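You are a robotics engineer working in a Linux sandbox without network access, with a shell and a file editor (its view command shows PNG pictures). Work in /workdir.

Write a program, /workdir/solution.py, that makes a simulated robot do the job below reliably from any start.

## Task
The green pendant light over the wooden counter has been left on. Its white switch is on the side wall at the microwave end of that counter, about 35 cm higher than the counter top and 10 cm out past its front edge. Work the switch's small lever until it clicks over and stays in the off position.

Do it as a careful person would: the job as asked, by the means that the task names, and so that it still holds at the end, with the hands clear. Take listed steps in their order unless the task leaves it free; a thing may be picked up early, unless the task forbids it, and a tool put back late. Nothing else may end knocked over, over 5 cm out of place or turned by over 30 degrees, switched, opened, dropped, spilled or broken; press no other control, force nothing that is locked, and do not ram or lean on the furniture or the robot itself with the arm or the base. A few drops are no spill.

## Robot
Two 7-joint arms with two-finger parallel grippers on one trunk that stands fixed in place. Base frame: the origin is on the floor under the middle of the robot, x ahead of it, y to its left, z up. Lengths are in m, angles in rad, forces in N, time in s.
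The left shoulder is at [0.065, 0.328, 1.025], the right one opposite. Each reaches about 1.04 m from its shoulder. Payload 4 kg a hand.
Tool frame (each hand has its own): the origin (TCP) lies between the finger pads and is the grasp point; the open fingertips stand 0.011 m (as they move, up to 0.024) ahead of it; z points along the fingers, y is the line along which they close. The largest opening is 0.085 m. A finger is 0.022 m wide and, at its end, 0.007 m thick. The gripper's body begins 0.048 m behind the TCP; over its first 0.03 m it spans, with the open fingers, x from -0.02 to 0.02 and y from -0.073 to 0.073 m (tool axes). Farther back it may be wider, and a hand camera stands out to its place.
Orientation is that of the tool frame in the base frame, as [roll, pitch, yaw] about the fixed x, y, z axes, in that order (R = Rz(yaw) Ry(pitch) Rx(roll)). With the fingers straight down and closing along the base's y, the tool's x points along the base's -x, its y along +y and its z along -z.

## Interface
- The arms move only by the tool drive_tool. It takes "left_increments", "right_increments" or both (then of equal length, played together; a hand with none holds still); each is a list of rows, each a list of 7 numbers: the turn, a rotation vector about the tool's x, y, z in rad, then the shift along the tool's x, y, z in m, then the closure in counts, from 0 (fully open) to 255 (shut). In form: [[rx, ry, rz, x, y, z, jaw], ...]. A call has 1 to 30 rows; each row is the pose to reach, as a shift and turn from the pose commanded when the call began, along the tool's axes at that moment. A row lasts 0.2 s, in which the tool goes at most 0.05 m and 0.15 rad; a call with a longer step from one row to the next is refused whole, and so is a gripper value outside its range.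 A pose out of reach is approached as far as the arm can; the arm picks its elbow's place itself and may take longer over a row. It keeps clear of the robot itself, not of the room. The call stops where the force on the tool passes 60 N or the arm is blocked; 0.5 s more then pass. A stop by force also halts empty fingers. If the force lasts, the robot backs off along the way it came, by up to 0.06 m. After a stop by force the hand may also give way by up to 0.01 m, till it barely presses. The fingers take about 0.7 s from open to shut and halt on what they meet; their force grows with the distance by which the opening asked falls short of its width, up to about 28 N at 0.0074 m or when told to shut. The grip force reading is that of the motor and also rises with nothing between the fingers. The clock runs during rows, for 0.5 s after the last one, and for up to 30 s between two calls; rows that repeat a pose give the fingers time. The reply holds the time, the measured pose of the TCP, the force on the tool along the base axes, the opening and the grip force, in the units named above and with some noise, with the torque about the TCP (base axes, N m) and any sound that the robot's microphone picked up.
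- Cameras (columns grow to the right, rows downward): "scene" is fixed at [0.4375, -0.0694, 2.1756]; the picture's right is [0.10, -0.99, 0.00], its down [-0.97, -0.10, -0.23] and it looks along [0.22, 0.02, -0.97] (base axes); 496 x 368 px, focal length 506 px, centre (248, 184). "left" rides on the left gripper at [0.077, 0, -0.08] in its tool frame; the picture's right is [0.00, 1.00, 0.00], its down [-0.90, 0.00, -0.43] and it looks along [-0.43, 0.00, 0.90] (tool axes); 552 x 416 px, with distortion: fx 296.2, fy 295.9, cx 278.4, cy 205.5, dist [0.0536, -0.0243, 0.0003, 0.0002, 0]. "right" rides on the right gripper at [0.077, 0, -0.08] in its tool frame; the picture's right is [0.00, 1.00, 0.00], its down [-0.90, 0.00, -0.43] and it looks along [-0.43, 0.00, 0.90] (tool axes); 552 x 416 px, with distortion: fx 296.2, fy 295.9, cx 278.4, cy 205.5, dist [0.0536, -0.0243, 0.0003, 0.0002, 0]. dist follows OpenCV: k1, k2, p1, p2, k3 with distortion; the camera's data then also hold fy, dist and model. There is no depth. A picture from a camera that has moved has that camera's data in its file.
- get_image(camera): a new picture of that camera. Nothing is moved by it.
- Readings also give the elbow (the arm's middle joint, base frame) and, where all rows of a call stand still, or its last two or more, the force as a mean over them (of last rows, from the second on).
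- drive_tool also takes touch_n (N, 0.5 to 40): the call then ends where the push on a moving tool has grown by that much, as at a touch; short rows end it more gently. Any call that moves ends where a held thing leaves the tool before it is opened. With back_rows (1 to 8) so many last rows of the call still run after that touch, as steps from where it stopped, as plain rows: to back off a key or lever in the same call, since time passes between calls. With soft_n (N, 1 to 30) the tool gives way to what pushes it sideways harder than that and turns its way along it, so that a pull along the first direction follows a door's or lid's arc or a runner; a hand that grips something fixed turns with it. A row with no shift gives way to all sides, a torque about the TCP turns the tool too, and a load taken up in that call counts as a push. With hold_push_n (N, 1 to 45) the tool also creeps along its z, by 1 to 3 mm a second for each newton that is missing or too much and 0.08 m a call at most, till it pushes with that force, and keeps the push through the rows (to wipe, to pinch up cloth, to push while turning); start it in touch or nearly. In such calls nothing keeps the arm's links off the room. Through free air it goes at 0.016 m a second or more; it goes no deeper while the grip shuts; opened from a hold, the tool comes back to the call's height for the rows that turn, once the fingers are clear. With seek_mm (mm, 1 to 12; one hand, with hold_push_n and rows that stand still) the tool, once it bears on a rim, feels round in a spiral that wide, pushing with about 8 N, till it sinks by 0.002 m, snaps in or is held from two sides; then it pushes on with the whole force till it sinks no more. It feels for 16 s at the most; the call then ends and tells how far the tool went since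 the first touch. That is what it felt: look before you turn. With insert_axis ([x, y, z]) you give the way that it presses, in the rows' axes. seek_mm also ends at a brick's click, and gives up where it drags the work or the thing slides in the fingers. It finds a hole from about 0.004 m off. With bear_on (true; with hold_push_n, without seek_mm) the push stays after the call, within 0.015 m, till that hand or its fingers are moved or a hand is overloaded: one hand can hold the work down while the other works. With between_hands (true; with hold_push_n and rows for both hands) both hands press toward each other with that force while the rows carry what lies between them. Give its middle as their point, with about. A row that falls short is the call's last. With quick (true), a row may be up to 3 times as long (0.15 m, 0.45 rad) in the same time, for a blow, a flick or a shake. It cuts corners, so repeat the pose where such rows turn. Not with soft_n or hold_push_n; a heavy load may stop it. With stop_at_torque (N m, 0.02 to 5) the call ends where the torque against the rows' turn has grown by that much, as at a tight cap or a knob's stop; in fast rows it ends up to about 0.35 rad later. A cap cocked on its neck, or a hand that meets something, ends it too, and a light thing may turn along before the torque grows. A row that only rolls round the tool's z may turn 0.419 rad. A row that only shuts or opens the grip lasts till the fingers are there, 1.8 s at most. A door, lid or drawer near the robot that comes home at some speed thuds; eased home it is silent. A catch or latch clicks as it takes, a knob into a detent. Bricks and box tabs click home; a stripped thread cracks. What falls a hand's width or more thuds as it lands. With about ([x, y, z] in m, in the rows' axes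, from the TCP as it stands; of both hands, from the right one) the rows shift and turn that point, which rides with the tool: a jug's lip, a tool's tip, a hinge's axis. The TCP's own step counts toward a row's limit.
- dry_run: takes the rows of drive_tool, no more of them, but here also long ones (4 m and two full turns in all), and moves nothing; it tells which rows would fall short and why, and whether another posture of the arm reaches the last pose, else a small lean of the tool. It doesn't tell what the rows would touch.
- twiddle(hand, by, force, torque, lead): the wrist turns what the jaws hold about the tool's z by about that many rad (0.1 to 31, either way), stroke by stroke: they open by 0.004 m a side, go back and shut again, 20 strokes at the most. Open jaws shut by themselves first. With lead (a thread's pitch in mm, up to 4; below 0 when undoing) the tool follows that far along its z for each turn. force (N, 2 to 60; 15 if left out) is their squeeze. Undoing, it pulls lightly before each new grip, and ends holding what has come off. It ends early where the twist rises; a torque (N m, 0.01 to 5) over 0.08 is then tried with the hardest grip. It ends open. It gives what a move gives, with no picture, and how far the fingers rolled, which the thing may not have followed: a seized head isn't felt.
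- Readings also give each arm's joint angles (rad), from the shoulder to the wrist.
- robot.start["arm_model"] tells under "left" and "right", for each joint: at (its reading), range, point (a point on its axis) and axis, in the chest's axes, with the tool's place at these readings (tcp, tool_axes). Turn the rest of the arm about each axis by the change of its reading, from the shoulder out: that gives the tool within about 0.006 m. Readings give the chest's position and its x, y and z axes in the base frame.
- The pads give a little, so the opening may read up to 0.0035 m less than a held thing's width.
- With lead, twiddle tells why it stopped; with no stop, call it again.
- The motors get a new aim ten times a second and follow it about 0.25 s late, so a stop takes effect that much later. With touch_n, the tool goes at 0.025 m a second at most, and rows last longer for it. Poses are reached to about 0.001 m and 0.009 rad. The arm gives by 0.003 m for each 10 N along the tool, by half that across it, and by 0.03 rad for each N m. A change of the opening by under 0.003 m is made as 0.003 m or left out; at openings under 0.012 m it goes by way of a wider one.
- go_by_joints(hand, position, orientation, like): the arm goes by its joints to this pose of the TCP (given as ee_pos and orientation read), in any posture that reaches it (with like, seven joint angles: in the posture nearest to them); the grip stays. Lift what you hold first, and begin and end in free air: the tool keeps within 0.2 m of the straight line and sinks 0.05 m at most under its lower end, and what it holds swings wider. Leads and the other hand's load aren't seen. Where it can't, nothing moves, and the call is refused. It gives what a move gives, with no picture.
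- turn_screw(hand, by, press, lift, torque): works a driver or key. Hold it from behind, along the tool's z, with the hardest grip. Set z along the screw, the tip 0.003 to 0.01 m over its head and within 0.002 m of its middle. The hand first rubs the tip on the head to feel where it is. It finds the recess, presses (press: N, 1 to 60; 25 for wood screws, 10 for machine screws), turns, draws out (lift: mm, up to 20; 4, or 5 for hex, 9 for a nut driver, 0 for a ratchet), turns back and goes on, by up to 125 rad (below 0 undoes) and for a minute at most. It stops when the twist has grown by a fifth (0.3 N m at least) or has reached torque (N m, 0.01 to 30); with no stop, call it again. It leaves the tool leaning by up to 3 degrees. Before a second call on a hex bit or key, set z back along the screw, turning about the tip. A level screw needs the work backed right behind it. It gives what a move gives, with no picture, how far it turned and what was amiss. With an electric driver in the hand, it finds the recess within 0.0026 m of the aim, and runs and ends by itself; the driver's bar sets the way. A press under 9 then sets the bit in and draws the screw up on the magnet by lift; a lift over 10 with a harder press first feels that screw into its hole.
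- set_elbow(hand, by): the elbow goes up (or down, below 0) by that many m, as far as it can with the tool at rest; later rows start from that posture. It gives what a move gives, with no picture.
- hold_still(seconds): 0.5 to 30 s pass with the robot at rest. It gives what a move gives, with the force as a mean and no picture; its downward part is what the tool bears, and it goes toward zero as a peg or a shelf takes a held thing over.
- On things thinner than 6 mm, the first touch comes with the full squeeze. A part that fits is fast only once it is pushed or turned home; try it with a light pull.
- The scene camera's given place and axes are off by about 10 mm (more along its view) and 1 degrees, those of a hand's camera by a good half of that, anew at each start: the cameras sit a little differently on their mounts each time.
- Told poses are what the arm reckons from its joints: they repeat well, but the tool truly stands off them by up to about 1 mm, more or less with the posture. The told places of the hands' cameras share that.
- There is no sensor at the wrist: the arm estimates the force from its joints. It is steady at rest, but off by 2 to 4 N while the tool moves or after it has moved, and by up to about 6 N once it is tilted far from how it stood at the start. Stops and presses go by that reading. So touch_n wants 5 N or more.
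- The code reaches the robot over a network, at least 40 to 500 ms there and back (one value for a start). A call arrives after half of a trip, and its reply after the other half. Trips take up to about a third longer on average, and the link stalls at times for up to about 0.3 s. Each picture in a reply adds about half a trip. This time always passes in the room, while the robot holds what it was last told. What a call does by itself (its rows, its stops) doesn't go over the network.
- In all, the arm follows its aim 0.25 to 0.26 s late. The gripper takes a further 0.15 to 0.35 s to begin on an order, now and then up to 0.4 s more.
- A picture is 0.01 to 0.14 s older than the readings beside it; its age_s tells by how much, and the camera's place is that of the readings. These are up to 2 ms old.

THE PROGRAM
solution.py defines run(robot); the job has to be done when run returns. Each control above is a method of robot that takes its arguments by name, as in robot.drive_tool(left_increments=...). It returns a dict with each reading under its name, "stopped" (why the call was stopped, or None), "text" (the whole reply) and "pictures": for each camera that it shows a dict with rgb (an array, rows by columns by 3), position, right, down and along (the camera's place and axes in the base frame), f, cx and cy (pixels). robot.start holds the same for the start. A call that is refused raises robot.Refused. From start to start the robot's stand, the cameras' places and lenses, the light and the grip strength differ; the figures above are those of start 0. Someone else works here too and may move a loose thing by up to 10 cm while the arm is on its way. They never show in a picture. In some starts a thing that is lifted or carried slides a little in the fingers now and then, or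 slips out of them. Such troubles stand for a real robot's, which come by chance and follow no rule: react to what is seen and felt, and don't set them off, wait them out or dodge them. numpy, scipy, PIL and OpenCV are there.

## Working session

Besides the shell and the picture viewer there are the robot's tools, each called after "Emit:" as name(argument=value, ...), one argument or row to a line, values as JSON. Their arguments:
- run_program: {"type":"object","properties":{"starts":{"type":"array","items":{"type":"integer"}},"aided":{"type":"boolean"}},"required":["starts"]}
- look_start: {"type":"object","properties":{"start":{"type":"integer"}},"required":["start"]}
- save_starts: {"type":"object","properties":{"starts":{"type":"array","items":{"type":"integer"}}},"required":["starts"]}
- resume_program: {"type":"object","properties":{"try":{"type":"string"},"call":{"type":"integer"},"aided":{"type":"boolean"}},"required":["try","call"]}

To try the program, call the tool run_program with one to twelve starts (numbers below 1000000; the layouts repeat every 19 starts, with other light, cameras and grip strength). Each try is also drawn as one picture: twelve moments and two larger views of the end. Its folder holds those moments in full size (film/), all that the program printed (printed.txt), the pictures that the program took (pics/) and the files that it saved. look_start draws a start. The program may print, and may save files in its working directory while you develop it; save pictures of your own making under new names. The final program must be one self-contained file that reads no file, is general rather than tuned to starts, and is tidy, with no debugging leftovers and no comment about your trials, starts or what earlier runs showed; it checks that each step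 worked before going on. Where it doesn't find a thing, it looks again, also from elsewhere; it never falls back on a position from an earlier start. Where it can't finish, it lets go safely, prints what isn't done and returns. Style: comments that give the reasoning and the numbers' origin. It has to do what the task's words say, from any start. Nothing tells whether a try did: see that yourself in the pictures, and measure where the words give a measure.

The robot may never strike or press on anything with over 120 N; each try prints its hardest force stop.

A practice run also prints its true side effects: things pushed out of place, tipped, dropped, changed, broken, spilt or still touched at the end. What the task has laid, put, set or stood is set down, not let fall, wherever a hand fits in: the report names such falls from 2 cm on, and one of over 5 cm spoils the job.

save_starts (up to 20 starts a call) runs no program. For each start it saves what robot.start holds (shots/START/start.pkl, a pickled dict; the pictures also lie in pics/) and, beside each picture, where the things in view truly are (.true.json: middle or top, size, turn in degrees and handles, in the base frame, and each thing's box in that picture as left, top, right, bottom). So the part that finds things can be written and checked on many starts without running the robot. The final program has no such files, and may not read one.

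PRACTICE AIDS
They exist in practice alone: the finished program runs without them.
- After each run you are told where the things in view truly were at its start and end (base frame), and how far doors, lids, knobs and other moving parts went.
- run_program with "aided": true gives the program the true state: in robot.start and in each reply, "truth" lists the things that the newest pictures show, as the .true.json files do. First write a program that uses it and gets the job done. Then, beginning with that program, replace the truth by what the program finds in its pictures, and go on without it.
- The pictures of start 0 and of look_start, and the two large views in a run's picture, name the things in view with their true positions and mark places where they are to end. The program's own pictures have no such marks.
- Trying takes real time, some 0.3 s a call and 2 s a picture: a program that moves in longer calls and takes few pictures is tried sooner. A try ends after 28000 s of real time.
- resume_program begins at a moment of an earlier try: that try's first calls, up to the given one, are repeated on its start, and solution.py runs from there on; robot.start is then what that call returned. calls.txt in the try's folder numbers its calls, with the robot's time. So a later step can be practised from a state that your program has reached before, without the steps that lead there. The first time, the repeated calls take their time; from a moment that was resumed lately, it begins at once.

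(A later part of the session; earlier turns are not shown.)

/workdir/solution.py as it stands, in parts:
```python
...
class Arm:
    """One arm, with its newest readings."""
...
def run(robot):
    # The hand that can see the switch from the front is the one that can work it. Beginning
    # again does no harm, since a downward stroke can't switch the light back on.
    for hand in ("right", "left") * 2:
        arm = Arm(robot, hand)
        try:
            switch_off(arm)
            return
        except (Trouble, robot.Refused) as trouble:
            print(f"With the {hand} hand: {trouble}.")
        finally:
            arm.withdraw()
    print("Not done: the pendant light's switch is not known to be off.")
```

Emit:
run_program(
  starts=[101,2345,34567,45678,123456,246810,369121,481516,592653,700001,864209,999983],
)

```text
start 101: the program ran to its end; ended at 48 s after 28 calls; force stops 0; side effects: none; picture: runs/009_start101/film.png
truly, at the start (base frame, m): pendant light switch middle [0.778, 0.0, 1.255], turned to 25.0 degrees (shut -25.0, open 25.0); closet light switch middle [0.76, 0.291, 1.185], turned to -25.0 degrees (shut -25.0, open 25.0); washer program dial middle [0.368, -0.579, 0.785], turned to 0.0 degrees (shut 0.0, open 315.0); detergent drawer middle [0.556, -0.488, 0.773], slid to 0.0 (shut 0.0, open 0.15)
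truly, at the end (base frame, m): pendant light switch middle [0.778, 0.0, 1.245], turned to -24.9 degrees (shut -25.0, open 25.0); closet light switch middle [0.76, 0.291, 1.185], turned to -25.0 degrees (shut -25.0, open 25.0); washer program dial middle [0.368, -0.579, 0.785], turned to 0.0 degrees (shut 0.0, open 315.0); detergent drawer middle [0.556, -0.488, 0.773], slid to 0.0 (shut 0.0, open 0.15)
truly, parts that move: pendant light switch turns from -25 (shut) to 25 (open) degrees: 25 at the start, -24.9 to 25 on the way, -24.9 at the end; closet light switch turns from -25 (shut) to 25 (open) degrees: -25 at the start, -25 to -25 on the way, -25 at the end; washer program dial turns from 0 (shut) to 315 (open) degrees: 0 at the start, 0 to 0 on the way, 0 at the end; detergent drawer slides from 0 (shut) to 150 (open) mm: 0 at the start, 0 to 0 on the way, 0 at the end; microwave time dial turns from 0 (shut) to 300 (open) degrees: 0 at the start, 0 to 0 on the way, 0 at the end; microwave door turns from 0 (shut) to 92 (open) degrees: 0 at the start, 0 to 0 on the way, 0 at the end
The switch is off: its lever stays down (-5.4 mm), after a click.

start 2345: the program ran to its end; ended at 47 s after 28 calls; force stops 0; side effects: none; picture: runs/009_start2345/film.png
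truly, at the start (base frame, m): pendant light switch middle [0.742, 0.035, 1.255], turned to 25.0 degrees (shut -25.0, open 25.0); closet light switch middle [0.724, 0.326, 1.185], turned to -25.0 degrees (shut -25.0, open 25.0); detergent drawer middle [0.521, -0.452, 0.773], slid to 0.0 (shut 0.0, open 0.15); washer program dial middle [0.332, -0.543, 0.785], turned to 0.0 degrees (shut 0.0, open 315.0); microwave power dial middle [0.709, -0.573, 1.026], turned to 120.0 degrees (shut 0.0, open 120.0); microwave start button middle [0.697, -0.595, 0.964], slid to -0.0 (shut 0.0, open 0.002)
truly, at the end (base frame, m): pendant light switch middle [0.742, 0.035, 1.245], turned to -24.9 degrees (shut -25.0, open 25.0); closet light switch middle [0.724, 0.326, 1.185], turned to -25.0 degrees (shut -25.0, open 25.0); detergent drawer middle [0.521, -0.452, 0.773], slid to 0.0 (shut 0.0, open 0.15); washer program dial middle [0.332, -0.543, 0.785], turned to 0.0 degrees (shut 0.0, open 315.0); microwave power dial middle [0.709, -0.573, 1.026], turned to 120.0 degrees (shut 0.0, open 120.0); microwave start button middle [0.697, -0.595, 0.964], slid to -0.0 (shut 0.0, open 0.002)
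truly, parts that move: pendant light switch turns from -25 (shut) to 25 (open) degrees: 25 at the start, -24.9 to 25 on the way, -24.9 at the end; closet light switch turns from -25 (shut) to 25 (open) degrees: -25 at the start, -25 to -25 on the way, -25 at the end; detergent drawer slides from 0 (shut) to 150 (open) mm: 0 at the start, 0 to 0 on the way, 0 at the end; washer program dial turns from 0 (shut) to 315 (open) degrees: 0 at the start, 0 to 0 on the way, 0 at the end; microwave power dial turns from 0 (shut) to 120 (open) degrees: 120 at the start, 120 to 120 on the way, 120 at the end; microwave start button slides from 0 (shut) to 2 (open) mm: -0 at the start, -0 to -0 on the way, -0 at the end; microwave door turns from 0 (shut) to 92 (open) degrees: 0 at the start, 0 to 0 on the way, 0 at the end
The switch is off: its lever stays down (-5.1 mm), after a click.

start 34567: the program ran to its end; ended at 48 s after 29 calls; force stops 0; side effects: none; picture: runs/009_start34567/film.png
truly, at the start (base frame, m): pendant light switch middle [0.778, 0.0, 1.255], turned to 25.0 degrees (shut -25.0, open 25.0); washer program dial middle [0.368, -0.579, 0.785], turned to 0.0 degrees (shut 0.0, open 315.0); detergent drawer middle [0.556, -0.488, 0.773], slid to 0.0 (shut 0.0, open 0.15)
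truly, at the end (base frame, m): pendant light switch middle [0.778, 0.0, 1.245], turned to -24.9 degrees (shut -25.0, open 25.0); washer program dial middle [0.368, -0.579, 0.785], turned to 0.0 degrees (shut 0.0, open 315.0); detergent drawer middle [0.556, -0.488, 0.773], slid to 0.0 (shut 0.0, open 0.15)
truly, parts that move: pendant light switch turns from -25 (shut) to 25 (open) degrees: 25 at the start, -24.9 to 25 on the way, -24.9 at the end; washer program dial turns from 0 (shut) to 315 (open) degrees: 0 at the start, 0 to 0 on the way, 0 at the end; detergent drawer slides from 0 (shut) to 150 (open) mm: 0 at the start, 0 to 0 on the way, 0 at the end; microwave door turns from 0 (shut) to 92 (open) degrees: 0 at the start, 0 to 0 on the way, 0 at the end
The switch is off: its lever stays down (-4.6 mm), after a click.

start 45678: the program ran to its end; ended at 53 s after 28 calls; force stops 0; side effects: none; picture: runs/009_start45678/film.png
truly, at the start (base frame, m): pendant light switch middle [0.742, 0.035, 1.255], turned to 25.0 degrees (shut -25.0, open 25.0); closet light switch middle [0.724, 0.326, 1.185], turned to -25.0 degrees (shut -25.0, open 25.0); detergent drawer middle [0.521, -0.452, 0.773], slid to 0.0 (shut 0.0, open 0.15); washer program dial middle [0.332, -0.543, 0.785], turned to 0.0 degrees (shut 0.0, open 315.0); microwave time dial middle [0.708, -0.572, 1.136], turned to 0.0 degrees (shut 0.0, open 300.0); microwave power dial middle [0.709, -0.573, 1.026], turned to 120.0 degrees (shut 0.0, open 120.0); microwave start button middle [0.697, -0.595, 0.964], slid to -0.0 (shut 0.0, open 0.002)
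truly, at the end (base frame, m): pendant light switch middle [0.742, 0.035, 1.245], turned to -24.9 degrees (shut -25.0, open 25.0); closet light switch middle [0.724, 0.326, 1.185], turned to -25.0 degrees (shut -25.0, open 25.0); detergent drawer middle [0.521, -0.452, 0.773], slid to 0.0 (shut 0.0, open 0.15); washer program dial middle [0.332, -0.543, 0.785], turned to 0.0 degrees (shut 0.0, open 315.0); microwave time dial middle [0.708, -0.572, 1.136], turned to 0.0 degrees (shut 0.0, open 300.0); microwave power dial middle [0.709, -0.573, 1.026], turned to 120.0 degrees (shut 0.0, open 120.0); microwave start button middle [0.697, -0.595, 0.964], slid to -0.0 (shut 0.0, open 0.002)
truly, parts that move: pendant light switch turns from -25 (shut) to 25 (open) degrees: 25 at the start, -24.9 to 25 on the way, -24.9 at the end; closet light switch turns from -25 (shut) to 25 (open) degrees: -25 at the start, -25 to -25 on the way, -25 at the end; detergent drawer slides from 0 (shut) to 150 (open) mm: 0 at the start, 0 to 0 on the way, 0 at the end; washer program dial turns from 0 (shut) to 315 (open) degrees: 0 at the start, 0 to 0 on the way, 0 at the end; microwave time dial turns from 0 (shut) to 300 (open) degrees: 0 at the start, 0 to 0 on the way, 0 at the end; microwave power dial turns from 0 (shut) to 120 (open) degrees: 120 at the start, 120 to 120 on the way, 120 at the end; microwave start button slides from 0 (shut) to 2 (open) mm: -0 at the start, -0 to -0 on the way, -0 at the end; microwave door turns from 0 (shut) to 92 (open) degrees: 0 at the start, 0 to 0 on the way, 0 at the end
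The switch is off: its lever stays down (-5.2 mm), after a click.

start 123456: the program ran to its end; ended at 44 s after 28 calls; force stops 0; side effects: none; picture: runs/009_start123456/film.png
truly, at the start (base frame, m): pendant light switch middle [0.742, 0.035, 1.255], turned to 25.0 degrees (shut -25.0, open 25.0); closet light switch middle [0.724, 0.326, 1.185], turned to -25.0 degrees (shut -25.0, open 25.0); detergent drawer middle [0.521, -0.452, 0.773], slid to 0.0 (shut 0.0, open 0.15); washer program dial middle [0.332, -0.543, 0.785], turned to 0.0 degrees (shut 0.0, open 315.0); microwave time dial middle [0.708, -0.572, 1.136], turned to 0.0 degrees (shut 0.0, open 300.0); microwave power dial middle [0.709, -0.573, 1.026], turned to 120.0 degrees (shut 0.0, open 120.0); microwave start button middle [0.697, -0.595, 0.964], slid to -0.0 (shut 0.0, open 0.002)
truly, at the end (base frame, m): pendant light switch middle [0.742, 0.035, 1.245], turned to -24.8 degrees (shut -25.0, open 25.0); closet light switch middle [0.724, 0.326, 1.185], turned to -25.0 degrees (shut -25.0, open 25.0); detergent drawer middle [0.521, -0.452, 0.773], slid to 0.0 (shut 0.0, open 0.15); washer program dial middle [0.332, -0.543, 0.785], turned to 0.0 degrees (shut 0.0, open 315.0); microwave time dial middle [0.708, -0.572, 1.136], turned to 0.0 degrees (shut 0.0, open 300.0); microwave power dial middle [0.709, -0.573, 1.026], turned to 120.0 degrees (shut 0.0, open 120.0); microwave start button middle [0.697, -0.595, 0.964], slid to -0.0 (shut 0.0, open 0.002)
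truly, parts that move: pendant light switch turns from -25 (shut) to 25 (open) degrees: 25 at the start, -24.8 to 25 on the way, -24.8 at the end; closet light switch turns from -25 (shut) to 25 (open) degrees: -25 at the start, -25 to -25 on the way, -25 at the end; detergent drawer slides from 0 (shut) to 150 (open) mm: 0 at the start, 0 to 0 on the way, 0 at the end; washer program dial turns from 0 (shut) to 315 (open) degrees: 0 at the start, 0 to 0 on the way, 0 at the end; microwave time dial turns from 0 (shut) to 300 (open) degrees: 0 at the start, 0 to 0 on the way, 0 at the end; microwave power dial turns from 0 (shut) to 120 (open) degrees: 120 at the start, 120 to 120 on the way, 120 at the end; microwave start button slides from 0 (shut) to 2 (open) mm: -0 at the start, -0 to -0 on the way, -0 at the end; microwave door turns from 0 (shut) to 92 (open) degrees: 0 at the start, 0 to 0 on the way, 0 at the end
The switch is off: its lever stays down (-4.9 mm), after a click.

start 246810: the program ran to its end; ended at 47 s after 28 calls; force stops 0; side effects: none; picture: runs/009_start246810/film.png
truly, at the start (base frame, m): pendant light switch middle [0.778, 0.0, 1.255], turned to 25.0 degrees (shut -25.0, open 25.0); washer program dial middle [0.368, -0.579, 0.785], turned to 0.0 degrees (shut 0.0, open 315.0); detergent drawer middle [0.556, -0.488, 0.773], slid to 0.0 (shut 0.0, open 0.15)
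truly, at the end (base frame, m): pendant light switch middle [0.778, 0.0, 1.245], turned to -24.9 degrees (shut -25.0, open 25.0); washer program dial middle [0.368, -0.579, 0.785], turned to 0.0 degrees (shut 0.0, open 315.0); detergent drawer middle [0.556, -0.488, 0.773], slid to 0.0 (shut 0.0, open 0.15)
truly, parts that move: pendant light switch turns from -25 (shut) to 25 (open) degrees: 25 at the start, -24.9 to 25 on the way, -24.9 at the end; washer program dial turns from 0 (shut) to 315 (open) degrees: 0 at the start, 0 to 0 on the way, 0 at the end; detergent drawer slides from 0 (shut) to 150 (open) mm: 0 at the start, 0 to 0 on the way, 0 at the end; microwave door turns from 0 (shut) to 92 (open) degrees: 0 at the start, 0 to 0 on the way, 0 at the end
The switch is off: its lever stays down (-5.7 mm), after a click.

start 369121: the program ran to its end; ended at 44 s after 28 calls; force stops 0; side effects: none; picture: runs/009_start369121/film.png
truly, at the start (base frame, m): pendant light switch middle [0.742, 0.035, 1.255], turned to 25.0 degrees (shut -25.0, open 25.0); closet light switch middle [0.724, 0.326, 1.185], turned to -25.0 degrees (shut -25.0, open 25.0); detergent drawer middle [0.521, -0.452, 0.773], slid to 0.0 (shut 0.0, open 0.15); washer program dial middle [0.332, -0.543, 0.785], turned to 0.0 degrees (shut 0.0, open 315.0); microwave power dial middle [0.709, -0.573, 1.026], turned to 120.0 degrees (shut 0.0, open 120.0); microwave start button middle [0.697, -0.595, 0.964], slid to -0.0 (shut 0.0, open 0.002)
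truly, at the end (base frame, m): pendant light switch middle [0.742, 0.035, 1.245], turned to -24.9 degrees (shut -25.0, open 25.0); closet light switch middle [0.724, 0.326, 1.185], turned to -25.0 degrees (shut -25.0, open 25.0); detergent drawer middle [0.521, -0.452, 0.773], slid to 0.0 (shut 0.0, open 0.15); washer program dial middle [0.332, -0.543, 0.785], turned to 0.0 degrees (shut 0.0, open 315.0); microwave power dial middle [0.709, -0.573, 1.026], turned to 120.0 degrees (shut 0.0, open 120.0); microwave start button middle [0.697, -0.595, 0.964], slid to -0.0 (shut 0.0, open 0.002)
truly, parts that move: pendant light switch turns from -25 (shut) to 25 (open) degrees: 25 at the start, -24.9 to 25 on the way, -24.9 at the end; closet light switch turns from -25 (shut) to 25 (open) degrees: -25 at the start, -25 to -25 on the way, -25 at the end; detergent drawer slides from 0 (shut) to 150 (open) mm: 0 at the start, 0 to 0 on the way, 0 at the end; washer program dial turns from 0 (shut) to 315 (open) degrees: 0 at the start, 0 to 0 on the way, 0 at the end; microwave power dial turns from 0 (shut) to 120 (open) degrees: 120 at the start, 120 to 120 on the way, 120 at the end; microwave start button slides from 0 (shut) to 2 (open) mm: -0 at the start, -0 to -0 on the way, -0 at the end; microwave door turns from 0 (shut) to 92 (open) degrees: 0 at the start, 0 to 0 on the way, 0 at the end
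The switch is off: its lever stays down (-5.8 mm), after a click.

start 481516: the program ran to its end; ended at 46 s after 28 calls; force stops 0; side effects: none; picture: runs/009_start481516/film.png
truly, at the start (base frame, m): pendant light switch middle [0.742, 0.035, 1.255], turned to 25.0 degrees (shut -25.0, open 25.0); closet light switch middle [0.724, 0.326, 1.185], turned to -25.0 degrees (shut -25.0, open 25.0); detergent drawer middle [0.521, -0.452, 0.773], slid to 0.0 (shut 0.0, open 0.15); washer program dial middle [0.332, -0.543, 0.785], turned to 0.0 degrees (shut 0.0, open 315.0); microwave time dial middle [0.708, -0.572, 1.136], turned to 0.0 degrees (shut 0.0, open 300.0); microwave power dial middle [0.709, -0.573, 1.026], turned to 120.0 degrees (shut 0.0, open 120.0); microwave start button middle [0.697, -0.595, 0.964], slid to -0.0 (shut 0.0, open 0.002)
truly, at the end (base frame, m): pendant light switch middle [0.742, 0.035, 1.245], turned to -24.9 degrees (shut -25.0, open 25.0); closet light switch middle [0.724, 0.326, 1.185], turned to -25.0 degrees (shut -25.0, open 25.0); detergent drawer middle [0.521, -0.452, 0.773], slid to 0.0 (shut 0.0, open 0.15); washer program dial middle [0.332, -0.543, 0.785], turned to 0.0 degrees (shut 0.0, open 315.0); microwave time dial middle [0.708, -0.572, 1.136], turned to 0.0 degrees (shut 0.0, open 300.0); microwave power dial middle [0.709, -0.573, 1.026], turned to 120.0 degrees (shut 0.0, open 120.0); microwave start button middle [0.697, -0.595, 0.964], slid to -0.0 (shut 0.0, open 0.002)
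truly, parts that move: pendant light switch turns from -25 (shut) to 25 (open) degrees: 25 at the start, -24.9 to 25 on the way, -24.9 at the end; closet light switch turns from -25 (shut) to 25 (open) degrees: -25 at the start, -25 to -25 on the way, -25 at the end; detergent drawer slides from 0 (shut) to 150 (open) mm: 0 at the start, 0 to 0 on the way, 0 at the end; washer program dial turns from 0 (shut) to 315 (open) degrees: 0 at the start, 0 to 0 on the way, 0 at the end; microwave time dial turns from 0 (shut) to 300 (open) degrees: 0 at the start, 0 to 0 on the way, 0 at the end; microwave power dial turns from 0 (shut) to 120 (open) degrees: 120 at the start, 120 to 120 on the way, 120 at the end; microwave start button slides from 0 (shut) to 2 (open) mm: -0 at the start, -0 to -0 on the way, -0 at the end; microwave door turns from 0 (shut) to 92 (open) degrees: 0 at the start, 0 to 0 on the way, 0 at the end
The switch is off: its lever stays down (-5.1 mm), after a click.

start 592653: the program ran to its end; ended at 46 s after 28 calls; force stops 0; side effects: none; picture: runs/009_start592653/film.png
truly, at the start (base frame, m): pendant light switch middle [0.742, 0.035, 1.255], turned to 25.0 degrees (shut -25.0, open 25.0); detergent drawer middle [0.521, -0.452, 0.773], slid to 0.0 (shut 0.0, open 0.15); washer program dial middle [0.332, -0.543, 0.785], turned to 0.0 degrees (shut 0.0, open 315.0); microwave start button middle [0.697, -0.595, 0.964], slid to -0.0 (shut 0.0, open 0.002)
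truly, at the end (base frame, m): pendant light switch middle [0.742, 0.035, 1.245], turned to -24.9 degrees (shut -25.0, open 25.0); detergent drawer middle [0.521, -0.452, 0.773], slid to 0.0 (shut 0.0, open 0.15); washer program dial middle [0.332, -0.543, 0.785], turned to 0.0 degrees (shut 0.0, open 315.0); microwave start button middle [0.697, -0.595, 0.964], slid to -0.0 (shut 0.0, open 0.002)
truly, parts that move: pendant light switch turns from -25 (shut) to 25 (open) degrees: 25 at the start, -24.9 to 25 on the way, -24.9 at the end; detergent drawer slides from 0 (shut) to 150 (open) mm: 0 at the start, 0 to 0 on the way, 0 at the end; washer program dial turns from 0 (shut) to 315 (open) degrees: 0 at the start, 0 to 0 on the way, 0 at the end; microwave start button slides from 0 (shut) to 2 (open) mm: -0 at the start, -0 to -0 on the way, -0 at the end; microwave door turns from 0 (shut) to 92 (open) degrees: 0 at the start, 0 to 0 on the way, 0 at the end
The switch is off: its lever stays down (-5.6 mm), after a click.

start 700001: the program ran to its end; ended at 45 s after 29 calls; force stops 0; side effects: none; picture: runs/009_start700001/film.png
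truly, at the start (base frame, m): pendant light switch middle [0.778, 0.0, 1.255], turned to 25.0 degrees (shut -25.0, open 25.0); closet light switch middle [0.76, 0.291, 1.185], turned to -25.0 degrees (shut -25.0, open 25.0); washer program dial middle [0.368, -0.579, 0.785], turned to 0.0 degrees (shut 0.0, open 315.0); detergent drawer middle [0.556, -0.488, 0.773], slid to 0.0 (shut 0.0, open 0.15)
truly, at the end (base frame, m): pendant light switch middle [0.778, 0.0, 1.245], turned to -24.8 degrees (shut -25.0, open 25.0); closet light switch middle [0.76, 0.291, 1.185], turned to -25.0 degrees (shut -25.0, open 25.0); washer program dial middle [0.368, -0.579, 0.785], turned to 0.0 degrees (shut 0.0, open 315.0); detergent drawer middle [0.556, -0.488, 0.773], slid to 0.0 (shut 0.0, open 0.15)
truly, parts that move: pendant light switch turns from -25 (shut) to 25 (open) degrees: 25 at the start, -24.8 to 25 on the way, -24.8 at the end; closet light switch turns from -25 (shut) to 25 (open) degrees: -25 at the start, -25 to -25 on the way, -25 at the end; washer program dial turns from 0 (shut) to 315 (open) degrees: 0 at the start, 0 to 0 on the way, 0 at the end; detergent drawer slides from 0 (shut) to 150 (open) mm: 0 at the start, 0 to 0 on the way, 0 at the end; microwave door turns from 0 (shut) to 92 (open) degrees: 0 at the start, 0 to 0 on the way, 0 at the end; microwave time dial turns from 0 (shut) to 300 (open) degrees: 0 at the start, 0 to 0 on the way, 0 at the end
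The switch is off: its lever stays down (-5.6 mm), after a click.

start 864209: the program ran to its end; ended at 43 s after 28 calls; force stops 0; side effects: none; picture: runs/009_start864209/film.png
truly, at the start (base frame, m): pendant light switch middle [0.742, 0.035, 1.255], turned to 25.0 degrees (shut -25.0, open 25.0); closet light switch middle [0.724, 0.326, 1.185], turned to -25.0 degrees (shut -25.0, open 25.0); detergent drawer middle [0.521, -0.452, 0.773], slid to 0.0 (shut 0.0, open 0.15); washer program dial middle [0.332, -0.543, 0.785], turned to 0.0 degrees (shut 0.0, open 315.0); microwave time dial middle [0.708, -0.572, 1.136], turned to 0.0 degrees (shut 0.0, open 300.0); microwave power dial middle [0.709, -0.573, 1.026], turned to 120.0 degrees (shut 0.0, open 120.0); microwave start button middle [0.697, -0.595, 0.964], slid to -0.0 (shut 0.0, open 0.002)
truly, at the end (base frame, m): pendant light switch middle [0.742, 0.035, 1.245], turned to -24.9 degrees (shut -25.0, open 25.0); closet light switch middle [0.724, 0.326, 1.185], turned to -25.0 degrees (shut -25.0, open 25.0); detergent drawer middle [0.521, -0.452, 0.773], slid to 0.0 (shut 0.0, open 0.15); washer program dial middle [0.332, -0.543, 0.785], turned to 0.0 degrees (shut 0.0, open 315.0); microwave time dial middle [0.708, -0.572, 1.136], turned to 0.0 degrees (shut 0.0, open 300.0); microwave power dial middle [0.709, -0.573, 1.026], turned to 120.0 degrees (shut 0.0, open 120.0); microwave start button middle [0.697, -0.595, 0.964], slid to -0.0 (shut 0.0, open 0.002)
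truly, parts that move: pendant light switch turns from -25 (shut) to 25 (open) degrees: 25 at the start, -24.9 to 25 on the way, -24.9 at the end; closet light switch turns from -25 (shut) to 25 (open) degrees: -25 at the start, -25 to -25 on the way, -25 at the end; detergent drawer slides from 0 (shut) to 150 (open) mm: 0 at the start, 0 to 0 on the way, 0 at the end; washer program dial turns from 0 (shut) to 315 (open) degrees: 0 at the start, 0 to 0 on the way, 0 at the end; microwave time dial turns from 0 (shut) to 300 (open) degrees: 0 at the start, 0 to 0 on the way, 0 at the end; microwave power dial turns from 0 (shut) to 120 (open) degrees: 120 at the start, 120 to 120 on the way, 120 at the end; microwave start button slides from 0 (shut) to 2 (open) mm: -0 at the start, -0 to -0 on the way, -0 at the end; microwave door turns from 0 (shut) to 92 (open) degrees: 0 at the start, 0 to 0 on the way, 0 at the end
The switch is off: its lever stays down (-4.7 mm), after a click.

start 999983: the program ran to its end; ended at 46 s after 28 calls; force stops 0; side effects: none; picture: runs/009_start999983/film.png
truly, at the start (base frame, m): pendant light switch middle [0.742, 0.035, 1.255], turned to 25.0 degrees (shut -25.0, open 25.0); detergent drawer middle [0.521, -0.452, 0.773], slid to 0.0 (shut 0.0, open 0.15); washer program dial middle [0.332, -0.543, 0.785], turned to 0.0 degrees (shut 0.0, open 315.0); microwave power dial middle [0.709, -0.573, 1.026], turned to 120.0 degrees (shut 0.0, open 120.0); microwave start button middle [0.697, -0.595, 0.964], slid to -0.0 (shut 0.0, open 0.002)
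truly, at the end (base frame, m): pendant light switch middle [0.742, 0.035, 1.245], turned to -24.9 degrees (shut -25.0, open 25.0); detergent drawer middle [0.521, -0.452, 0.773], slid to 0.0 (shut 0.0, open 0.15); washer program dial middle [0.332, -0.543, 0.785], turned to 0.0 degrees (shut 0.0, open 315.0); microwave power dial middle [0.709, -0.573, 1.026], turned to 120.0 degrees (shut 0.0, open 120.0); microwave start button middle [0.697, -0.595, 0.964], slid to -0.0 (shut 0.0, open 0.002)
truly, parts that move: pendant light switch turns from -25 (shut) to 25 (open) degrees: 25 at the start, -24.9 to 25 on the way, -24.9 at the end; detergent drawer slides from 0 (shut) to 150 (open) mm: 0 at the start, 0 to 0 on the way, 0 at the end; washer program dial turns from 0 (shut) to 315 (open) degrees: 0 at the start, 0 to 0 on the way, 0 at the end; microwave power dial turns from 0 (shut) to 120 (open) degrees: 120 at the start, 120 to 120 on the way, 120 at the end; microwave start button slides from 0 (shut) to 2 (open) mm: -0 at the start, -0 to -0 on the way, -0 at the end; microwave door turns from 0 (shut) to 92 (open) degrees: 0 at the start, 0 to 0 on the way, 0 at the end
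The switch is off: its lever stays down (-5.6 mm), after a click.
```

```bash
cd /workdir; python3 - <<'EOF'
s=open('solution.py').read()
def rep(a,b):
    global s
    assert s.count(a)==1,a
    s=s.replace(a,b)
rep('''    for hand in ("right", "left") * 2:
        arm = Arm(robot, hand)
''','''    for arm in [Arm(robot, "right"), Arm(robot, "left")] * 2:
''')
rep('With the {hand} hand','With the {arm.hand} hand')
open('solution.py','w').write(s)
EOF
cp solution.py good.py; tail -14 solution.py; python3 replay.py 'runs/009*' | cut -c1-70
```

```text
def run(robot):
    # The hand that can see the switch from the front is the one that can work it. Beginning
    # again does no harm, since a downward stroke can't switch the light back on.
    for arm in [Arm(robot, "right"), Arm(robot, "left")] * 2:
        try:
            switch_off(arm)
            return
        except (Trouble, robot.Refused) as trouble:
            print(f"With the {arm.hand} hand: {trouble}.")
        finally:
            arm.withdraw()
    print("Not done: the pendant light's switch is not known to be off.")
009_start101 6 ok e [ 0.7 -1.4  0.1] yaw 44.69 miss 0.36 size [ 71.9 1
009_start123456 6 ok e [-0.  -1.   0.9] yaw 45.66 miss 0.34 size [ 72.
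009_start2345 6 ok e [-1.7 -0.7  0.4] yaw 44.99 miss 0.36 size [ 72.5 
009_start246810 6 ok e [-1.1  0.6  3.8] yaw 45.44 miss 0.35 size [ 73.
009_start34567 6 ok e [ 0.5 -0.1  2.4] yaw 44.98 miss 0.34 size [ 72.6
009_start369121 6 ok e [-1.1 -1.3  2.1] yaw 45.63 miss 0.29 size [ 73.
009_start45678 6 ok e [-0.6 -1.  -0.9] yaw 44.68 miss 0.34 size [ 72.1
009_start481516 6 ok e [ 0.7 -1.2  0.4] yaw 44.4 miss 0.31 size [ 72.5
009_start592653 6 ok e [ 0.1 -1.1  1.4] yaw 45.11 miss 0.32 size [ 72.
009_start700001 6 ok e [-1.2 -1.2  1. ] yaw 44.62 miss 0.31 size [ 72.
009_start864209 6 ok e [-1.3 -0.5  2.1] yaw 45.39 miss 0.33 size [ 72.
009_start999983 6 ok e [ 0.8 -0.6  1.4] yaw 44.66 miss 0.29 size [ 72.
```

Emit:
run_program(
  starts=[19001,47504,133007,304010,513012,760001,5700,58903,209009,399014,627016,950005],
)

```text
start 19001: the program ran to its end; ended at 52 s after 29 calls; force stops 0; side effects: none; picture: runs/010_start19001/film.png
truly, at the start (base frame, m): pendant light switch middle [0.707, 0.0, 1.255], turned to 25.0 degrees (shut -25.0, open 25.0); closet light switch middle [0.689, 0.291, 1.185], turned to -25.0 degrees (shut -25.0, open 25.0); detergent drawer middle [0.485, -0.488, 0.773], slid to 0.0 (shut 0.0, open 0.15); washer program dial middle [0.297, -0.579, 0.785], turned to 0.0 degrees (shut 0.0, open 315.0)
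truly, at the end (base frame, m): pendant light switch middle [0.707, 0.0, 1.245], turned to -24.9 degrees (shut -25.0, open 25.0); closet light switch middle [0.689, 0.291, 1.185], turned to -25.0 degrees (shut -25.0, open 25.0); detergent drawer middle [0.485, -0.488, 0.773], slid to 0.0 (shut 0.0, open 0.15); washer program dial middle [0.297, -0.579, 0.785], turned to 0.0 degrees (shut 0.0, open 315.0); microwave start button middle [0.662, -0.631, 0.964], slid to -0.0 (shut 0.0, open 0.002)
truly, parts that move: pendant light switch turns from -25 (shut) to 25 (open) degrees: 25 at the start, -24.9 to 25 on the way, -24.9 at the end; closet light switch turns from -25 (shut) to 25 (open) degrees: -25 at the start, -25 to -25 on the way, -25 at the end; detergent drawer slides from 0 (shut) to 150 (open) mm: 0 at the start, 0 to 0 on the way, 0 at the end; washer program dial turns from 0 (shut) to 315 (open) degrees: 0 at the start, 0 to 0 on the way, 0 at the end; microwave door turns from 0 (shut) to 92 (open) degrees: 0 at the start, 0 to 0 on the way, 0 at the end; microwave start button slides from 0 (shut) to 2 (open) mm: -0 at the start, -0 to -0 on the way, -0 at the end
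The switch is off: its lever stays down (-5.3 mm), after a click.

start 47504: the program ran to its end; ended at 48 s after 28 calls; force stops 0; side effects: none; picture: runs/010_start47504/film.png
truly, at the start (base frame, m): pendant light switch middle [0.707, 0.0, 1.255], turned to 25.0 degrees (shut -25.0, open 25.0); closet light switch middle [0.689, 0.291, 1.185], turned to -25.0 degrees (shut -25.0, open 25.0); detergent drawer middle [0.485, -0.488, 0.773], slid to 0.0 (shut 0.0, open 0.15); microwave time dial middle [0.673, -0.608, 1.136], turned to 0.0 degrees (shut 0.0, open 300.0); microwave power dial middle [0.673, -0.608, 1.026], turned to 120.0 degrees (shut 0.0, open 120.0); washer program dial middle [0.297, -0.579, 0.785], turned to 0.0 degrees (shut 0.0, open 315.0); microwave start button middle [0.662, -0.631, 0.964], slid to -0.0 (shut 0.0, open 0.002); microwave stop button middle [0.696, -0.597, 0.964], slid to -0.0 (shut 0.0, open 0.002)
truly, at the end (base frame, m): pendant light switch middle [0.707, 0.0, 1.245], turned to -24.8 degrees (shut -25.0, open 25.0); closet light switch middle [0.689, 0.291, 1.185], turned to -25.0 degrees (shut -25.0, open 25.0); detergent drawer middle [0.485, -0.488, 0.773], slid to 0.0 (shut 0.0, open 0.15); microwave time dial middle [0.673, -0.608, 1.136], turned to 0.0 degrees (shut 0.0, open 300.0); microwave power dial middle [0.673, -0.608, 1.026], turned to 120.0 degrees (shut 0.0, open 120.0); washer program dial middle [0.297, -0.579, 0.785], turned to 0.0 degrees (shut 0.0, open 315.0); microwave start button middle [0.662, -0.631, 0.964], slid to -0.0 (shut 0.0, open 0.002); microwave stop button middle [0.696, -0.597, 0.964], slid to -0.0 (shut 0.0, open 0.002)
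truly, parts that move: pendant light switch turns from -25 (shut) to 25 (open) degrees: 25 at the start, -24.8 to 25 on the way, -24.8 at the end; closet light switch turns from -25 (shut) to 25 (open) degrees: -25 at the start, -25 to -25 on the way, -25 at the end; detergent drawer slides from 0 (shut) to 150 (open) mm: 0 at the start, 0 to 0 on the way, 0 at the end; microwave time dial turns from 0 (shut) to 300 (open) degrees: 0 at the start, 0 to 0 on the way, 0 at the end; microwave power dial turns from 0 (shut) to 120 (open) degrees: 120 at the start, 120 to 120 on the way, 120 at the end; washer program dial turns from 0 (shut) to 315 (open) degrees: 0 at the start, 0 to 0 on the way, 0 at the end; microwave start button slides from 0 (shut) to 2 (open) mm: -0 at the start, -0 to -0 on the way, -0 at the end; microwave stop button slides from 0 (shut) to 2 (open) mm: -0 at the start, -0 to -0 on the way, -0 at the end
The switch is off: its lever stays down (-5.1 mm), after a click.

start 133007: the program ran to its end; ended at 47 s after 28 calls; force stops 0; side effects: none; picture: runs/010_start133007/film.png
truly, at the start (base frame, m): pendant light switch middle [0.707, 0.0, 1.255], turned to 25.0 degrees (shut -25.0, open 25.0); closet light switch middle [0.689, 0.291, 1.185], turned to -25.0 degrees (shut -25.0, open 25.0); detergent drawer middle [0.485, -0.488, 0.773], slid to 0.0 (shut 0.0, open 0.15); microwave time dial middle [0.673, -0.608, 1.136], turned to 0.0 degrees (shut 0.0, open 300.0); microwave power dial middle [0.673, -0.608, 1.026], turned to 120.0 degrees (shut 0.0, open 120.0); washer program dial middle [0.297, -0.579, 0.785], turned to 0.0 degrees (shut 0.0, open 315.0); microwave start button middle [0.662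, -0.631, 0.964], slid to -0.0 (shut 0.0, open 0.002); microwave stop button middle [0.696, -0.597, 0.964], slid to -0.0 (shut 0.0, open 0.002)
truly, at the end (base frame, m): pendant light switch middle [0.707, 0.0, 1.245], turned to -24.9 degrees (shut -25.0, open 25.0); closet light switch middle [0.689, 0.291, 1.185], turned to -25.0 degrees (shut -25.0, open 25.0); detergent drawer middle [0.485, -0.488, 0.773], slid to 0.0 (shut 0.0, open 0.15); microwave time dial middle [0.673, -0.608, 1.136], turned to 0.0 degrees (shut 0.0, open 300.0); microwave power dial middle [0.673, -0.608, 1.026], turned to 120.0 degrees (shut 0.0, open 120.0); washer program dial middle [0.297, -0.579, 0.785], turned to 0.0 degrees (shut 0.0, open 315.0); microwave start button middle [0.662, -0.631, 0.964], slid to -0.0 (shut 0.0, open 0.002); microwave stop button middle [0.696, -0.597, 0.964], slid to -0.0 (shut 0.0, open 0.002)
truly, parts that move: pendant light switch turns from -25 (shut) to 25 (open) degrees: 25 at the start, -24.9 to 25 on the way, -24.9 at the end; closet light switch turns from -25 (shut) to 25 (open) degrees: -25 at the start, -25 to -25 on the way, -25 at the end; detergent drawer slides from 0 (shut) to 150 (open) mm: 0 at the start, 0 to 0 on the way, 0 at the end; microwave time dial turns from 0 (shut) to 300 (open) degrees: 0 at the start, 0 to 0 on the way, 0 at the end; microwave power dial turns from 0 (shut) to 120 (open) degrees: 120 at the start, 120 to 120 on the way, 120 at the end; washer program dial turns from 0 (shut) to 315 (open) degrees: 0 at the start, 0 to 0 on the way, 0 at the end; microwave start button slides from 0 (shut) to 2 (open) mm: -0 at the start, -0 to -0 on the way, -0 at the end; microwave stop button slides from 0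 (shut) to 2 (open) mm: -0 at the start, -0 to -0 on the way, -0 at the end
The switch is off: its lever stays down (-4.7 mm), after a click.

start 304010: the program ran to its end; ended at 48 s after 28 calls; force stops 0; side effects: none; picture: runs/010_start304010/film.png
truly, at the start (base frame, m): pendant light switch middle [0.707, 0.0, 1.255], turned to 25.0 degrees (shut -25.0, open 25.0); closet light switch middle [0.689, 0.291, 1.185], turned to -25.0 degrees (shut -25.0, open 25.0); detergent drawer middle [0.485, -0.488, 0.773], slid to 0.0 (shut 0.0, open 0.15); microwave time dial middle [0.673, -0.608, 1.136], turned to 0.0 degrees (shut 0.0, open 300.0); microwave power dial middle [0.673, -0.608, 1.026], turned to 120.0 degrees (shut 0.0, open 120.0); washer program dial middle [0.297, -0.579, 0.785], turned to 0.0 degrees (shut 0.0, open 315.0); microwave start button middle [0.662, -0.631, 0.964], slid to -0.0 (shut 0.0, open 0.002); microwave stop button middle [0.696, -0.597, 0.964], slid to -0.0 (shut 0.0, open 0.002)
truly, at the end (base frame, m): pendant light switch middle [0.707, 0.0, 1.245], turned to -24.9 degrees (shut -25.0, open 25.0); closet light switch middle [0.689, 0.291, 1.185], turned to -25.0 degrees (shut -25.0, open 25.0); detergent drawer middle [0.485, -0.488, 0.773], slid to 0.0 (shut 0.0, open 0.15); microwave time dial middle [0.673, -0.608, 1.136], turned to 0.0 degrees (shut 0.0, open 300.0); microwave power dial middle [0.673, -0.608, 1.026], turned to 120.0 degrees (shut 0.0, open 120.0); washer program dial middle [0.297, -0.579, 0.785], turned to 0.0 degrees (shut 0.0, open 315.0); microwave start button middle [0.662, -0.631, 0.964], slid to -0.0 (shut 0.0, open 0.002); microwave stop button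 middle [0.696, -0.597, 0.964], slid to -0.0 (shut 0.0, open 0.002)
truly, parts that move: pendant light switch turns from -25 (shut) to 25 (open) degrees: 25 at the start, -24.9 to 25 on the way, -24.9 at the end; closet light switch turns from -25 (shut) to 25 (open) degrees: -25 at the start, -25 to -25 on the way, -25 at the end; detergent drawer slides from 0 (shut) to 150 (open) mm: 0 at the start, 0 to 0 on the way, 0 at the end; microwave time dial turns from 0 (shut) to 300 (open) degrees: 0 at the start, 0 to 0 on the way, 0 at the end; microwave power dial turns from 0 (shut) to 120 (open) degrees: 120 at the start, 120 to 120 on the way, 120 at the end; washer program dial turns from 0 (shut) to 315 (open) degrees: 0 at the start, 0 to 0 on the way, 0 at the end; microwave start button slides from 0 (shut) to 2 (open) mm: -0 at the start, -0 to -0 on the way, -0 at the end; microwave stop button slides from 0 (shut) to 2 (open) mm: -0 at the start, -0 to -0 on the way, -0 at the end
The switch is off: its lever stays down (-5.4 mm), after a click.

start 513012: the program ran to its end; ended at 43 s after 28 calls; force stops 0; side effects: none; picture: runs/010_start513012/film.png
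truly, at the start (base frame, m): pendant light switch middle [0.707, 0.0, 1.255], turned to 25.0 degrees (shut -25.0, open 25.0); detergent drawer middle [0.485, -0.488, 0.773], slid to 0.0 (shut 0.0, open 0.15); microwave power dial middle [0.673, -0.608, 1.026], turned to 120.0 degrees (shut 0.0, open 120.0); washer program dial middle [0.297, -0.579, 0.785], turned to 0.0 degrees (shut 0.0, open 315.0); microwave start button middle [0.662, -0.631, 0.964], slid to -0.0 (shut 0.0, open 0.002); microwave stop button middle [0.696, -0.597, 0.964], slid to -0.0 (shut 0.0, open 0.002)
truly, at the end (base frame, m): pendant light switch middle [0.707, 0.0, 1.245], turned to -24.9 degrees (shut -25.0, open 25.0); detergent drawer middle [0.485, -0.488, 0.773], slid to 0.0 (shut 0.0, open 0.15); microwave power dial middle [0.673, -0.608, 1.026], turned to 120.0 degrees (shut 0.0, open 120.0); washer program dial middle [0.297, -0.579, 0.785], turned to 0.0 degrees (shut 0.0, open 315.0); microwave start button middle [0.662, -0.631, 0.964], slid to -0.0 (shut 0.0, open 0.002); microwave stop button middle [0.696, -0.597, 0.964], slid to -0.0 (shut 0.0, open 0.002)
truly, parts that move: pendant light switch turns from -25 (shut) to 25 (open) degrees: 25 at the start, -24.9 to 25 on the way, -24.9 at the end; detergent drawer slides from 0 (shut) to 150 (open) mm: 0 at the start, 0 to 0 on the way, 0 at the end; microwave power dial turns from 0 (shut) to 120 (open) degrees: 120 at the start, 120 to 120 on the way, 120 at the end; washer program dial turns from 0 (shut) to 315 (open) degrees: 0 at the start, 0 to 0 on the way, 0 at the end; microwave start button slides from 0 (shut) to 2 (open) mm: -0 at the start, -0 to -0 on the way, -0 at the end; microwave stop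 button slides from 0 (shut) to 2 (open) mm: -0 at the start, -0 to -0 on the way, -0 at the end; microwave door turns from 0 (shut) to 92 (open) degrees: 0 at the start, 0 to 0 on the way, 0 at the end
The switch is off: its lever stays down (-5.0 mm), after a click.

start 760001: the program ran to its end; ended at 42 s after 28 calls; force stops 0; side effects: none; picture: runs/010_start760001/film.png
truly, at the start (base frame, m): pendant light switch middle [0.707, 0.0, 1.255], turned to 25.0 degrees (shut -25.0, open 25.0); detergent drawer middle [0.485, -0.488, 0.773], slid to 0.0 (shut 0.0, open 0.15); microwave power dial middle [0.673, -0.608, 1.026], turned to 120.0 degrees (shut 0.0, open 120.0); washer program dial middle [0.297, -0.579, 0.785], turned to 0.0 degrees (shut 0.0, open 315.0); microwave start button middle [0.662, -0.631, 0.964], slid to -0.0 (shut 0.0, open 0.002); microwave stop button middle [0.696, -0.597, 0.964], slid to -0.0 (shut 0.0, open 0.002)
truly, at the end (base frame, m): pendant light switch middle [0.707, 0.0, 1.245], turned to -24.9 degrees (shut -25.0, open 25.0); detergent drawer middle [0.485, -0.488, 0.773], slid to 0.0 (shut 0.0, open 0.15); microwave power dial middle [0.673, -0.608, 1.026], turned to 120.0 degrees (shut 0.0, open 120.0); washer program dial middle [0.297, -0.579, 0.785], turned to 0.0 degrees (shut 0.0, open 315.0); microwave start button middle [0.662, -0.631, 0.964], slid to -0.0 (shut 0.0, open 0.002); microwave stop button middle [0.696, -0.597, 0.964], slid to -0.0 (shut 0.0, open 0.002)
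truly, parts that move: pendant light switch turns from -25 (shut) to 25 (open) degrees: 25 at the start, -24.9 to 25 on the way, -24.9 at the end; detergent drawer slides from 0 (shut) to 150 (open) mm: 0 at the start, 0 to 0 on the way, 0 at the end; microwave power dial turns from 0 (shut) to 120 (open) degrees: 120 at the start, 120 to 120 on the way, 120 at the end; washer program dial turns from 0 (shut) to 315 (open) degrees: 0 at the start, 0 to 0 on the way, 0 at the end; microwave start button slides from 0 (shut) to 2 (open) mm: -0 at the start, -0 to -0 on the way, -0 at the end; microwave stop button slides from 0 (shut) to 2 (open) mm: -0 at the start, -0 to -0 on the way, -0 at the end; microwave door turns from 0 (shut) to 92 (open) degrees: 0 at the start, 0 to 0 on the way, 0 at the end
The switch is off: its lever stays down (-5.1 mm), after a click.

start 5700: the program ran to its end; ended at 47 s after 28 calls; force stops 0; side effects: none; picture: runs/010_start5700/film.png
truly, at the start (base frame, m): pendant light switch middle [0.778, 0.0, 1.255], turned to 25.0 degrees (shut -25.0, open 25.0); closet light switch middle [0.76, 0.291, 1.185], turned to -25.0 degrees (shut -25.0, open 25.0); washer program dial middle [0.368, -0.579, 0.785], turned to 0.0 degrees (shut 0.0, open 315.0); detergent drawer middle [0.556, -0.488, 0.773], slid to 0.0 (shut 0.0, open 0.15)
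truly, at the end (base frame, m): pendant light switch middle [0.778, 0.0, 1.245], turned to -24.9 degrees (shut -25.0, open 25.0); closet light switch middle [0.76, 0.291, 1.185], turned to -25.0 degrees (shut -25.0, open 25.0); washer program dial middle [0.368, -0.579, 0.785], turned to 0.0 degrees (shut 0.0, open 315.0); detergent drawer middle [0.556, -0.488, 0.773], slid to 0.0 (shut 0.0, open 0.15)
truly, parts that move: pendant light switch turns from -25 (shut) to 25 (open) degrees: 25 at the start, -24.9 to 25 on the way, -24.9 at the end; closet light switch turns from -25 (shut) to 25 (open) degrees: -25 at the start, -25 to -25 on the way, -25 at the end; washer program dial turns from 0 (shut) to 315 (open) degrees: 0 at the start, 0 to 0 on the way, 0 at the end; detergent drawer slides from 0 (shut) to 150 (open) mm: 0 at the start, 0 to 0 on the way, 0 at the end; microwave time dial turns from 0 (shut) to 300 (open) degrees: 0 at the start, 0 to 0 on the way, 0 at the end; microwave door turns from 0 (shut) to 92 (open) degrees: 0 at the start, 0 to 0 on the way, 0 at the end
The switch is off: its lever stays down (-5.7 mm), after a click.

start 58903: the program ran to its end; ended at 48 s after 28 calls; force stops 0; side effects: none; picture: runs/010_start58903/film.png
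truly, at the start (base frame, m): pendant light switch middle [0.778, 0.0, 1.255], turned to 25.0 degrees (shut -25.0, open 25.0); washer program dial middle [0.368, -0.579, 0.785], turned to 0.0 degrees (shut 0.0, open 315.0); detergent drawer middle [0.556, -0.488, 0.773], slid to 0.0 (shut 0.0, open 0.15)
truly, at the end (base frame, m): pendant light switch middle [0.778, 0.0, 1.245], turned to -24.9 degrees (shut -25.0, open 25.0); washer program dial middle [0.368, -0.579, 0.785], turned to 0.0 degrees (shut 0.0, open 315.0); detergent drawer middle [0.556, -0.488, 0.773], slid to 0.0 (shut 0.0, open 0.15)
truly, parts that move: pendant light switch turns from -25 (shut) to 25 (open) degrees: 25 at the start, -24.9 to 25 on the way, -24.9 at the end; washer program dial turns from 0 (shut) to 315 (open) degrees: 0 at the start, 0 to 0 on the way, 0 at the end; detergent drawer slides from 0 (shut) to 150 (open) mm: 0 at the start, 0 to 0 on the way, 0 at the end
The switch is off: its lever stays down (-4.6 mm), after a click.

start 209009: the program ran to its end; ended at 52 s after 28 calls; force stops 0; side effects: none; picture: runs/010_start209009/film.png
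truly, at the start (base frame, m): pendant light switch middle [0.778, 0.0, 1.255], turned to 25.0 degrees (shut -25.0, open 25.0); washer program dial middle [0.368, -0.579, 0.785], turned to 0.0 degrees (shut 0.0, open 315.0); detergent drawer middle [0.556, -0.488, 0.773], slid to 0.0 (shut 0.0, open 0.15)
truly, at the end (base frame, m): pendant light switch middle [0.778, 0.0, 1.245], turned to -24.9 degrees (shut -25.0, open 25.0); washer program dial middle [0.368, -0.579, 0.785], turned to 0.0 degrees (shut 0.0, open 315.0); detergent drawer middle [0.556, -0.488, 0.773], slid to 0.0 (shut 0.0, open 0.15)
truly, parts that move: pendant light switch turns from -25 (shut) to 25 (open) degrees: 25 at the start, -24.9 to 25 on the way, -24.9 at the end; washer program dial turns from 0 (shut) to 315 (open) degrees: 0 at the start, 0 to 0 on the way, 0 at the end; detergent drawer slides from 0 (shut) to 150 (open) mm: 0 at the start, 0 to 0 on the way, 0 at the end; microwave door turns from 0 (shut) to 92 (open) degrees: 0 at the start, 0 to 0 on the way, 0 at the end
The switch is off: its lever stays down (-4.9 mm), after a click.

start 399014: the program ran to its end; ended at 50 s after 28 calls; force stops 0; side effects: none; picture: runs/010_start399014/film.png
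truly, at the start (base frame, m): pendant light switch middle [0.742, 0.035, 1.255], turned to 25.0 degrees (shut -25.0, open 25.0); detergent drawer middle [0.521, -0.452, 0.773], slid to 0.0 (shut 0.0, open 0.15); washer program dial middle [0.332, -0.543, 0.785], turned to 0.0 degrees (shut 0.0, open 315.0); microwave power dial middle [0.709, -0.573, 1.026], turned to 120.0 degrees (shut 0.0, open 120.0); microwave start button middle [0.697, -0.595, 0.964], slid to -0.0 (shut 0.0, open 0.002)
truly, at the end (base frame, m): pendant light switch middle [0.742, 0.035, 1.245], turned to -24.9 degrees (shut -25.0, open 25.0); detergent drawer middle [0.521, -0.452, 0.773], slid to 0.0 (shut 0.0, open 0.15); washer program dial middle [0.332, -0.543, 0.785], turned to 0.0 degrees (shut 0.0, open 315.0); microwave power dial middle [0.709, -0.573, 1.026], turned to 120.0 degrees (shut 0.0, open 120.0); microwave start button middle [0.697, -0.595, 0.964], slid to -0.0 (shut 0.0, open 0.002)
truly, parts that move: pendant light switch turns from -25 (shut) to 25 (open) degrees: 25 at the start, -24.9 to 25 on the way, -24.9 at the end; detergent drawer slides from 0 (shut) to 150 (open) mm: 0 at the start, 0 to 0 on the way, 0 at the end; washer program dial turns from 0 (shut) to 315 (open) degrees: 0 at the start, 0 to 0 on the way, 0 at the end; microwave power dial turns from 0 (shut) to 120 (open) degrees: 120 at the start, 120 to 120 on the way, 120 at the end; microwave start button slides from 0 (shut) to 2 (open) mm: -0 at the start, -0 to -0 on the way, -0 at the end; microwave door turns from 0 (shut) to 92 (open) degrees: 0 at the start, 0 to 0 on the way, 0 at the end
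The switch is off: its lever stays down (-5.9 mm), after a click.

start 627016: the program ran to its end; ended at 50 s after 29 calls; force stops 0; side effects: none; picture: runs/010_start627016/film.png
truly, at the start (base frame, m): pendant light switch middle [0.742, 0.035, 1.255], turned to 25.0 degrees (shut -25.0, open 25.0); detergent drawer middle [0.521, -0.452, 0.773], slid to 0.0 (shut 0.0, open 0.15); washer program dial middle [0.332, -0.543, 0.785], turned to 0.0 degrees (shut 0.0, open 315.0); microwave time dial middle [0.708, -0.572, 1.136], turned to 0.0 degrees (shut 0.0, open 300.0); microwave power dial middle [0.709, -0.573, 1.026], turned to 120.0 degrees (shut 0.0, open 120.0); microwave start button middle [0.697, -0.595, 0.964], slid to -0.0 (shut 0.0, open 0.002)
truly, at the end (base frame, m): pendant light switch middle [0.742, 0.035, 1.245], turned to -24.9 degrees (shut -25.0, open 25.0); detergent drawer middle [0.521, -0.452, 0.773], slid to 0.0 (shut 0.0, open 0.15); washer program dial middle [0.332, -0.543, 0.785], turned to 0.0 degrees (shut 0.0, open 315.0); microwave time dial middle [0.708, -0.572, 1.136], turned to 0.0 degrees (shut 0.0, open 300.0); microwave power dial middle [0.709, -0.573, 1.026], turned to 120.0 degrees (shut 0.0, open 120.0); microwave start button middle [0.697, -0.595, 0.964], slid to -0.0 (shut 0.0, open 0.002)
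truly, parts that move: pendant light switch turns from -25 (shut) to 25 (open) degrees: 25 at the start, -24.9 to 25 on the way, -24.9 at the end; detergent drawer slides from 0 (shut) to 150 (open) mm: 0 at the start, 0 to 0 on the way, 0 at the end; washer program dial turns from 0 (shut) to 315 (open) degrees: 0 at the start, 0 to 0 on the way, 0 at the end; microwave time dial turns from 0 (shut) to 300 (open) degrees: 0 at the start, 0 to 0 on the way, 0 at the end; microwave power dial turns from 0 (shut) to 120 (open) degrees: 120 at the start, 120 to 120 on the way, 120 at the end; microwave start button slides from 0 (shut) to 2 (open) mm: -0 at the start, -0 to -0 on the way, -0 at the end; microwave door turns from 0 (shut) to 92 (open) degrees: 0 at the start, 0 to 0 on the way, 0 at the end
The switch is off: its lever stays down (-5.8 mm), after a click.

start 950005: the program ran to its end; ended at 52 s after 28 calls; force stops 0; side effects: none; picture: runs/010_start950005/film.png
truly, at the start (base frame, m): closet light switch middle [0.724, 0.326, 1.185], turned to -25.0 degrees (shut -25.0, open 25.0); detergent drawer middle [0.521, -0.452, 0.773], slid to 0.0 (shut 0.0, open 0.15); washer program dial middle [0.332, -0.543, 0.785], turned to 0.0 degrees (shut 0.0, open 315.0)
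truly, at the end (base frame, m): pendant light switch middle [0.742, 0.035, 1.245], turned to -24.9 degrees (shut -25.0, open 25.0); closet light switch middle [0.724, 0.326, 1.185], turned to -25.0 degrees (shut -25.0, open 25.0); detergent drawer middle [0.521, -0.452, 0.773], slid to 0.0 (shut 0.0, open 0.15); washer program dial middle [0.332, -0.543, 0.785], turned to 0.0 degrees (shut 0.0, open 315.0)
truly, parts that move: closet light switch turns from -25 (shut) to 25 (open) degrees: -25 at the start, -25 to -25 on the way, -25 at the end; detergent drawer slides from 0 (shut) to 150 (open) mm: 0 at the start, 0 to 0 on the way, 0 at the end; washer program dial turns from 0 (shut) to 315 (open) degrees: 0 at the start, 0 to 0 on the way, 0 at the end; pendant light switch turns from -25 (shut) to 25 (open) degrees: 25 at the start, -24.9 to 25 on the way, -24.9 at the end; microwave door turns from 0 (shut) to 92 (open) degrees: 0 at the start, 0 to 0 on the way, 0 at the end
The switch is off: its lever stays down (-5.5 mm), after a click.
```

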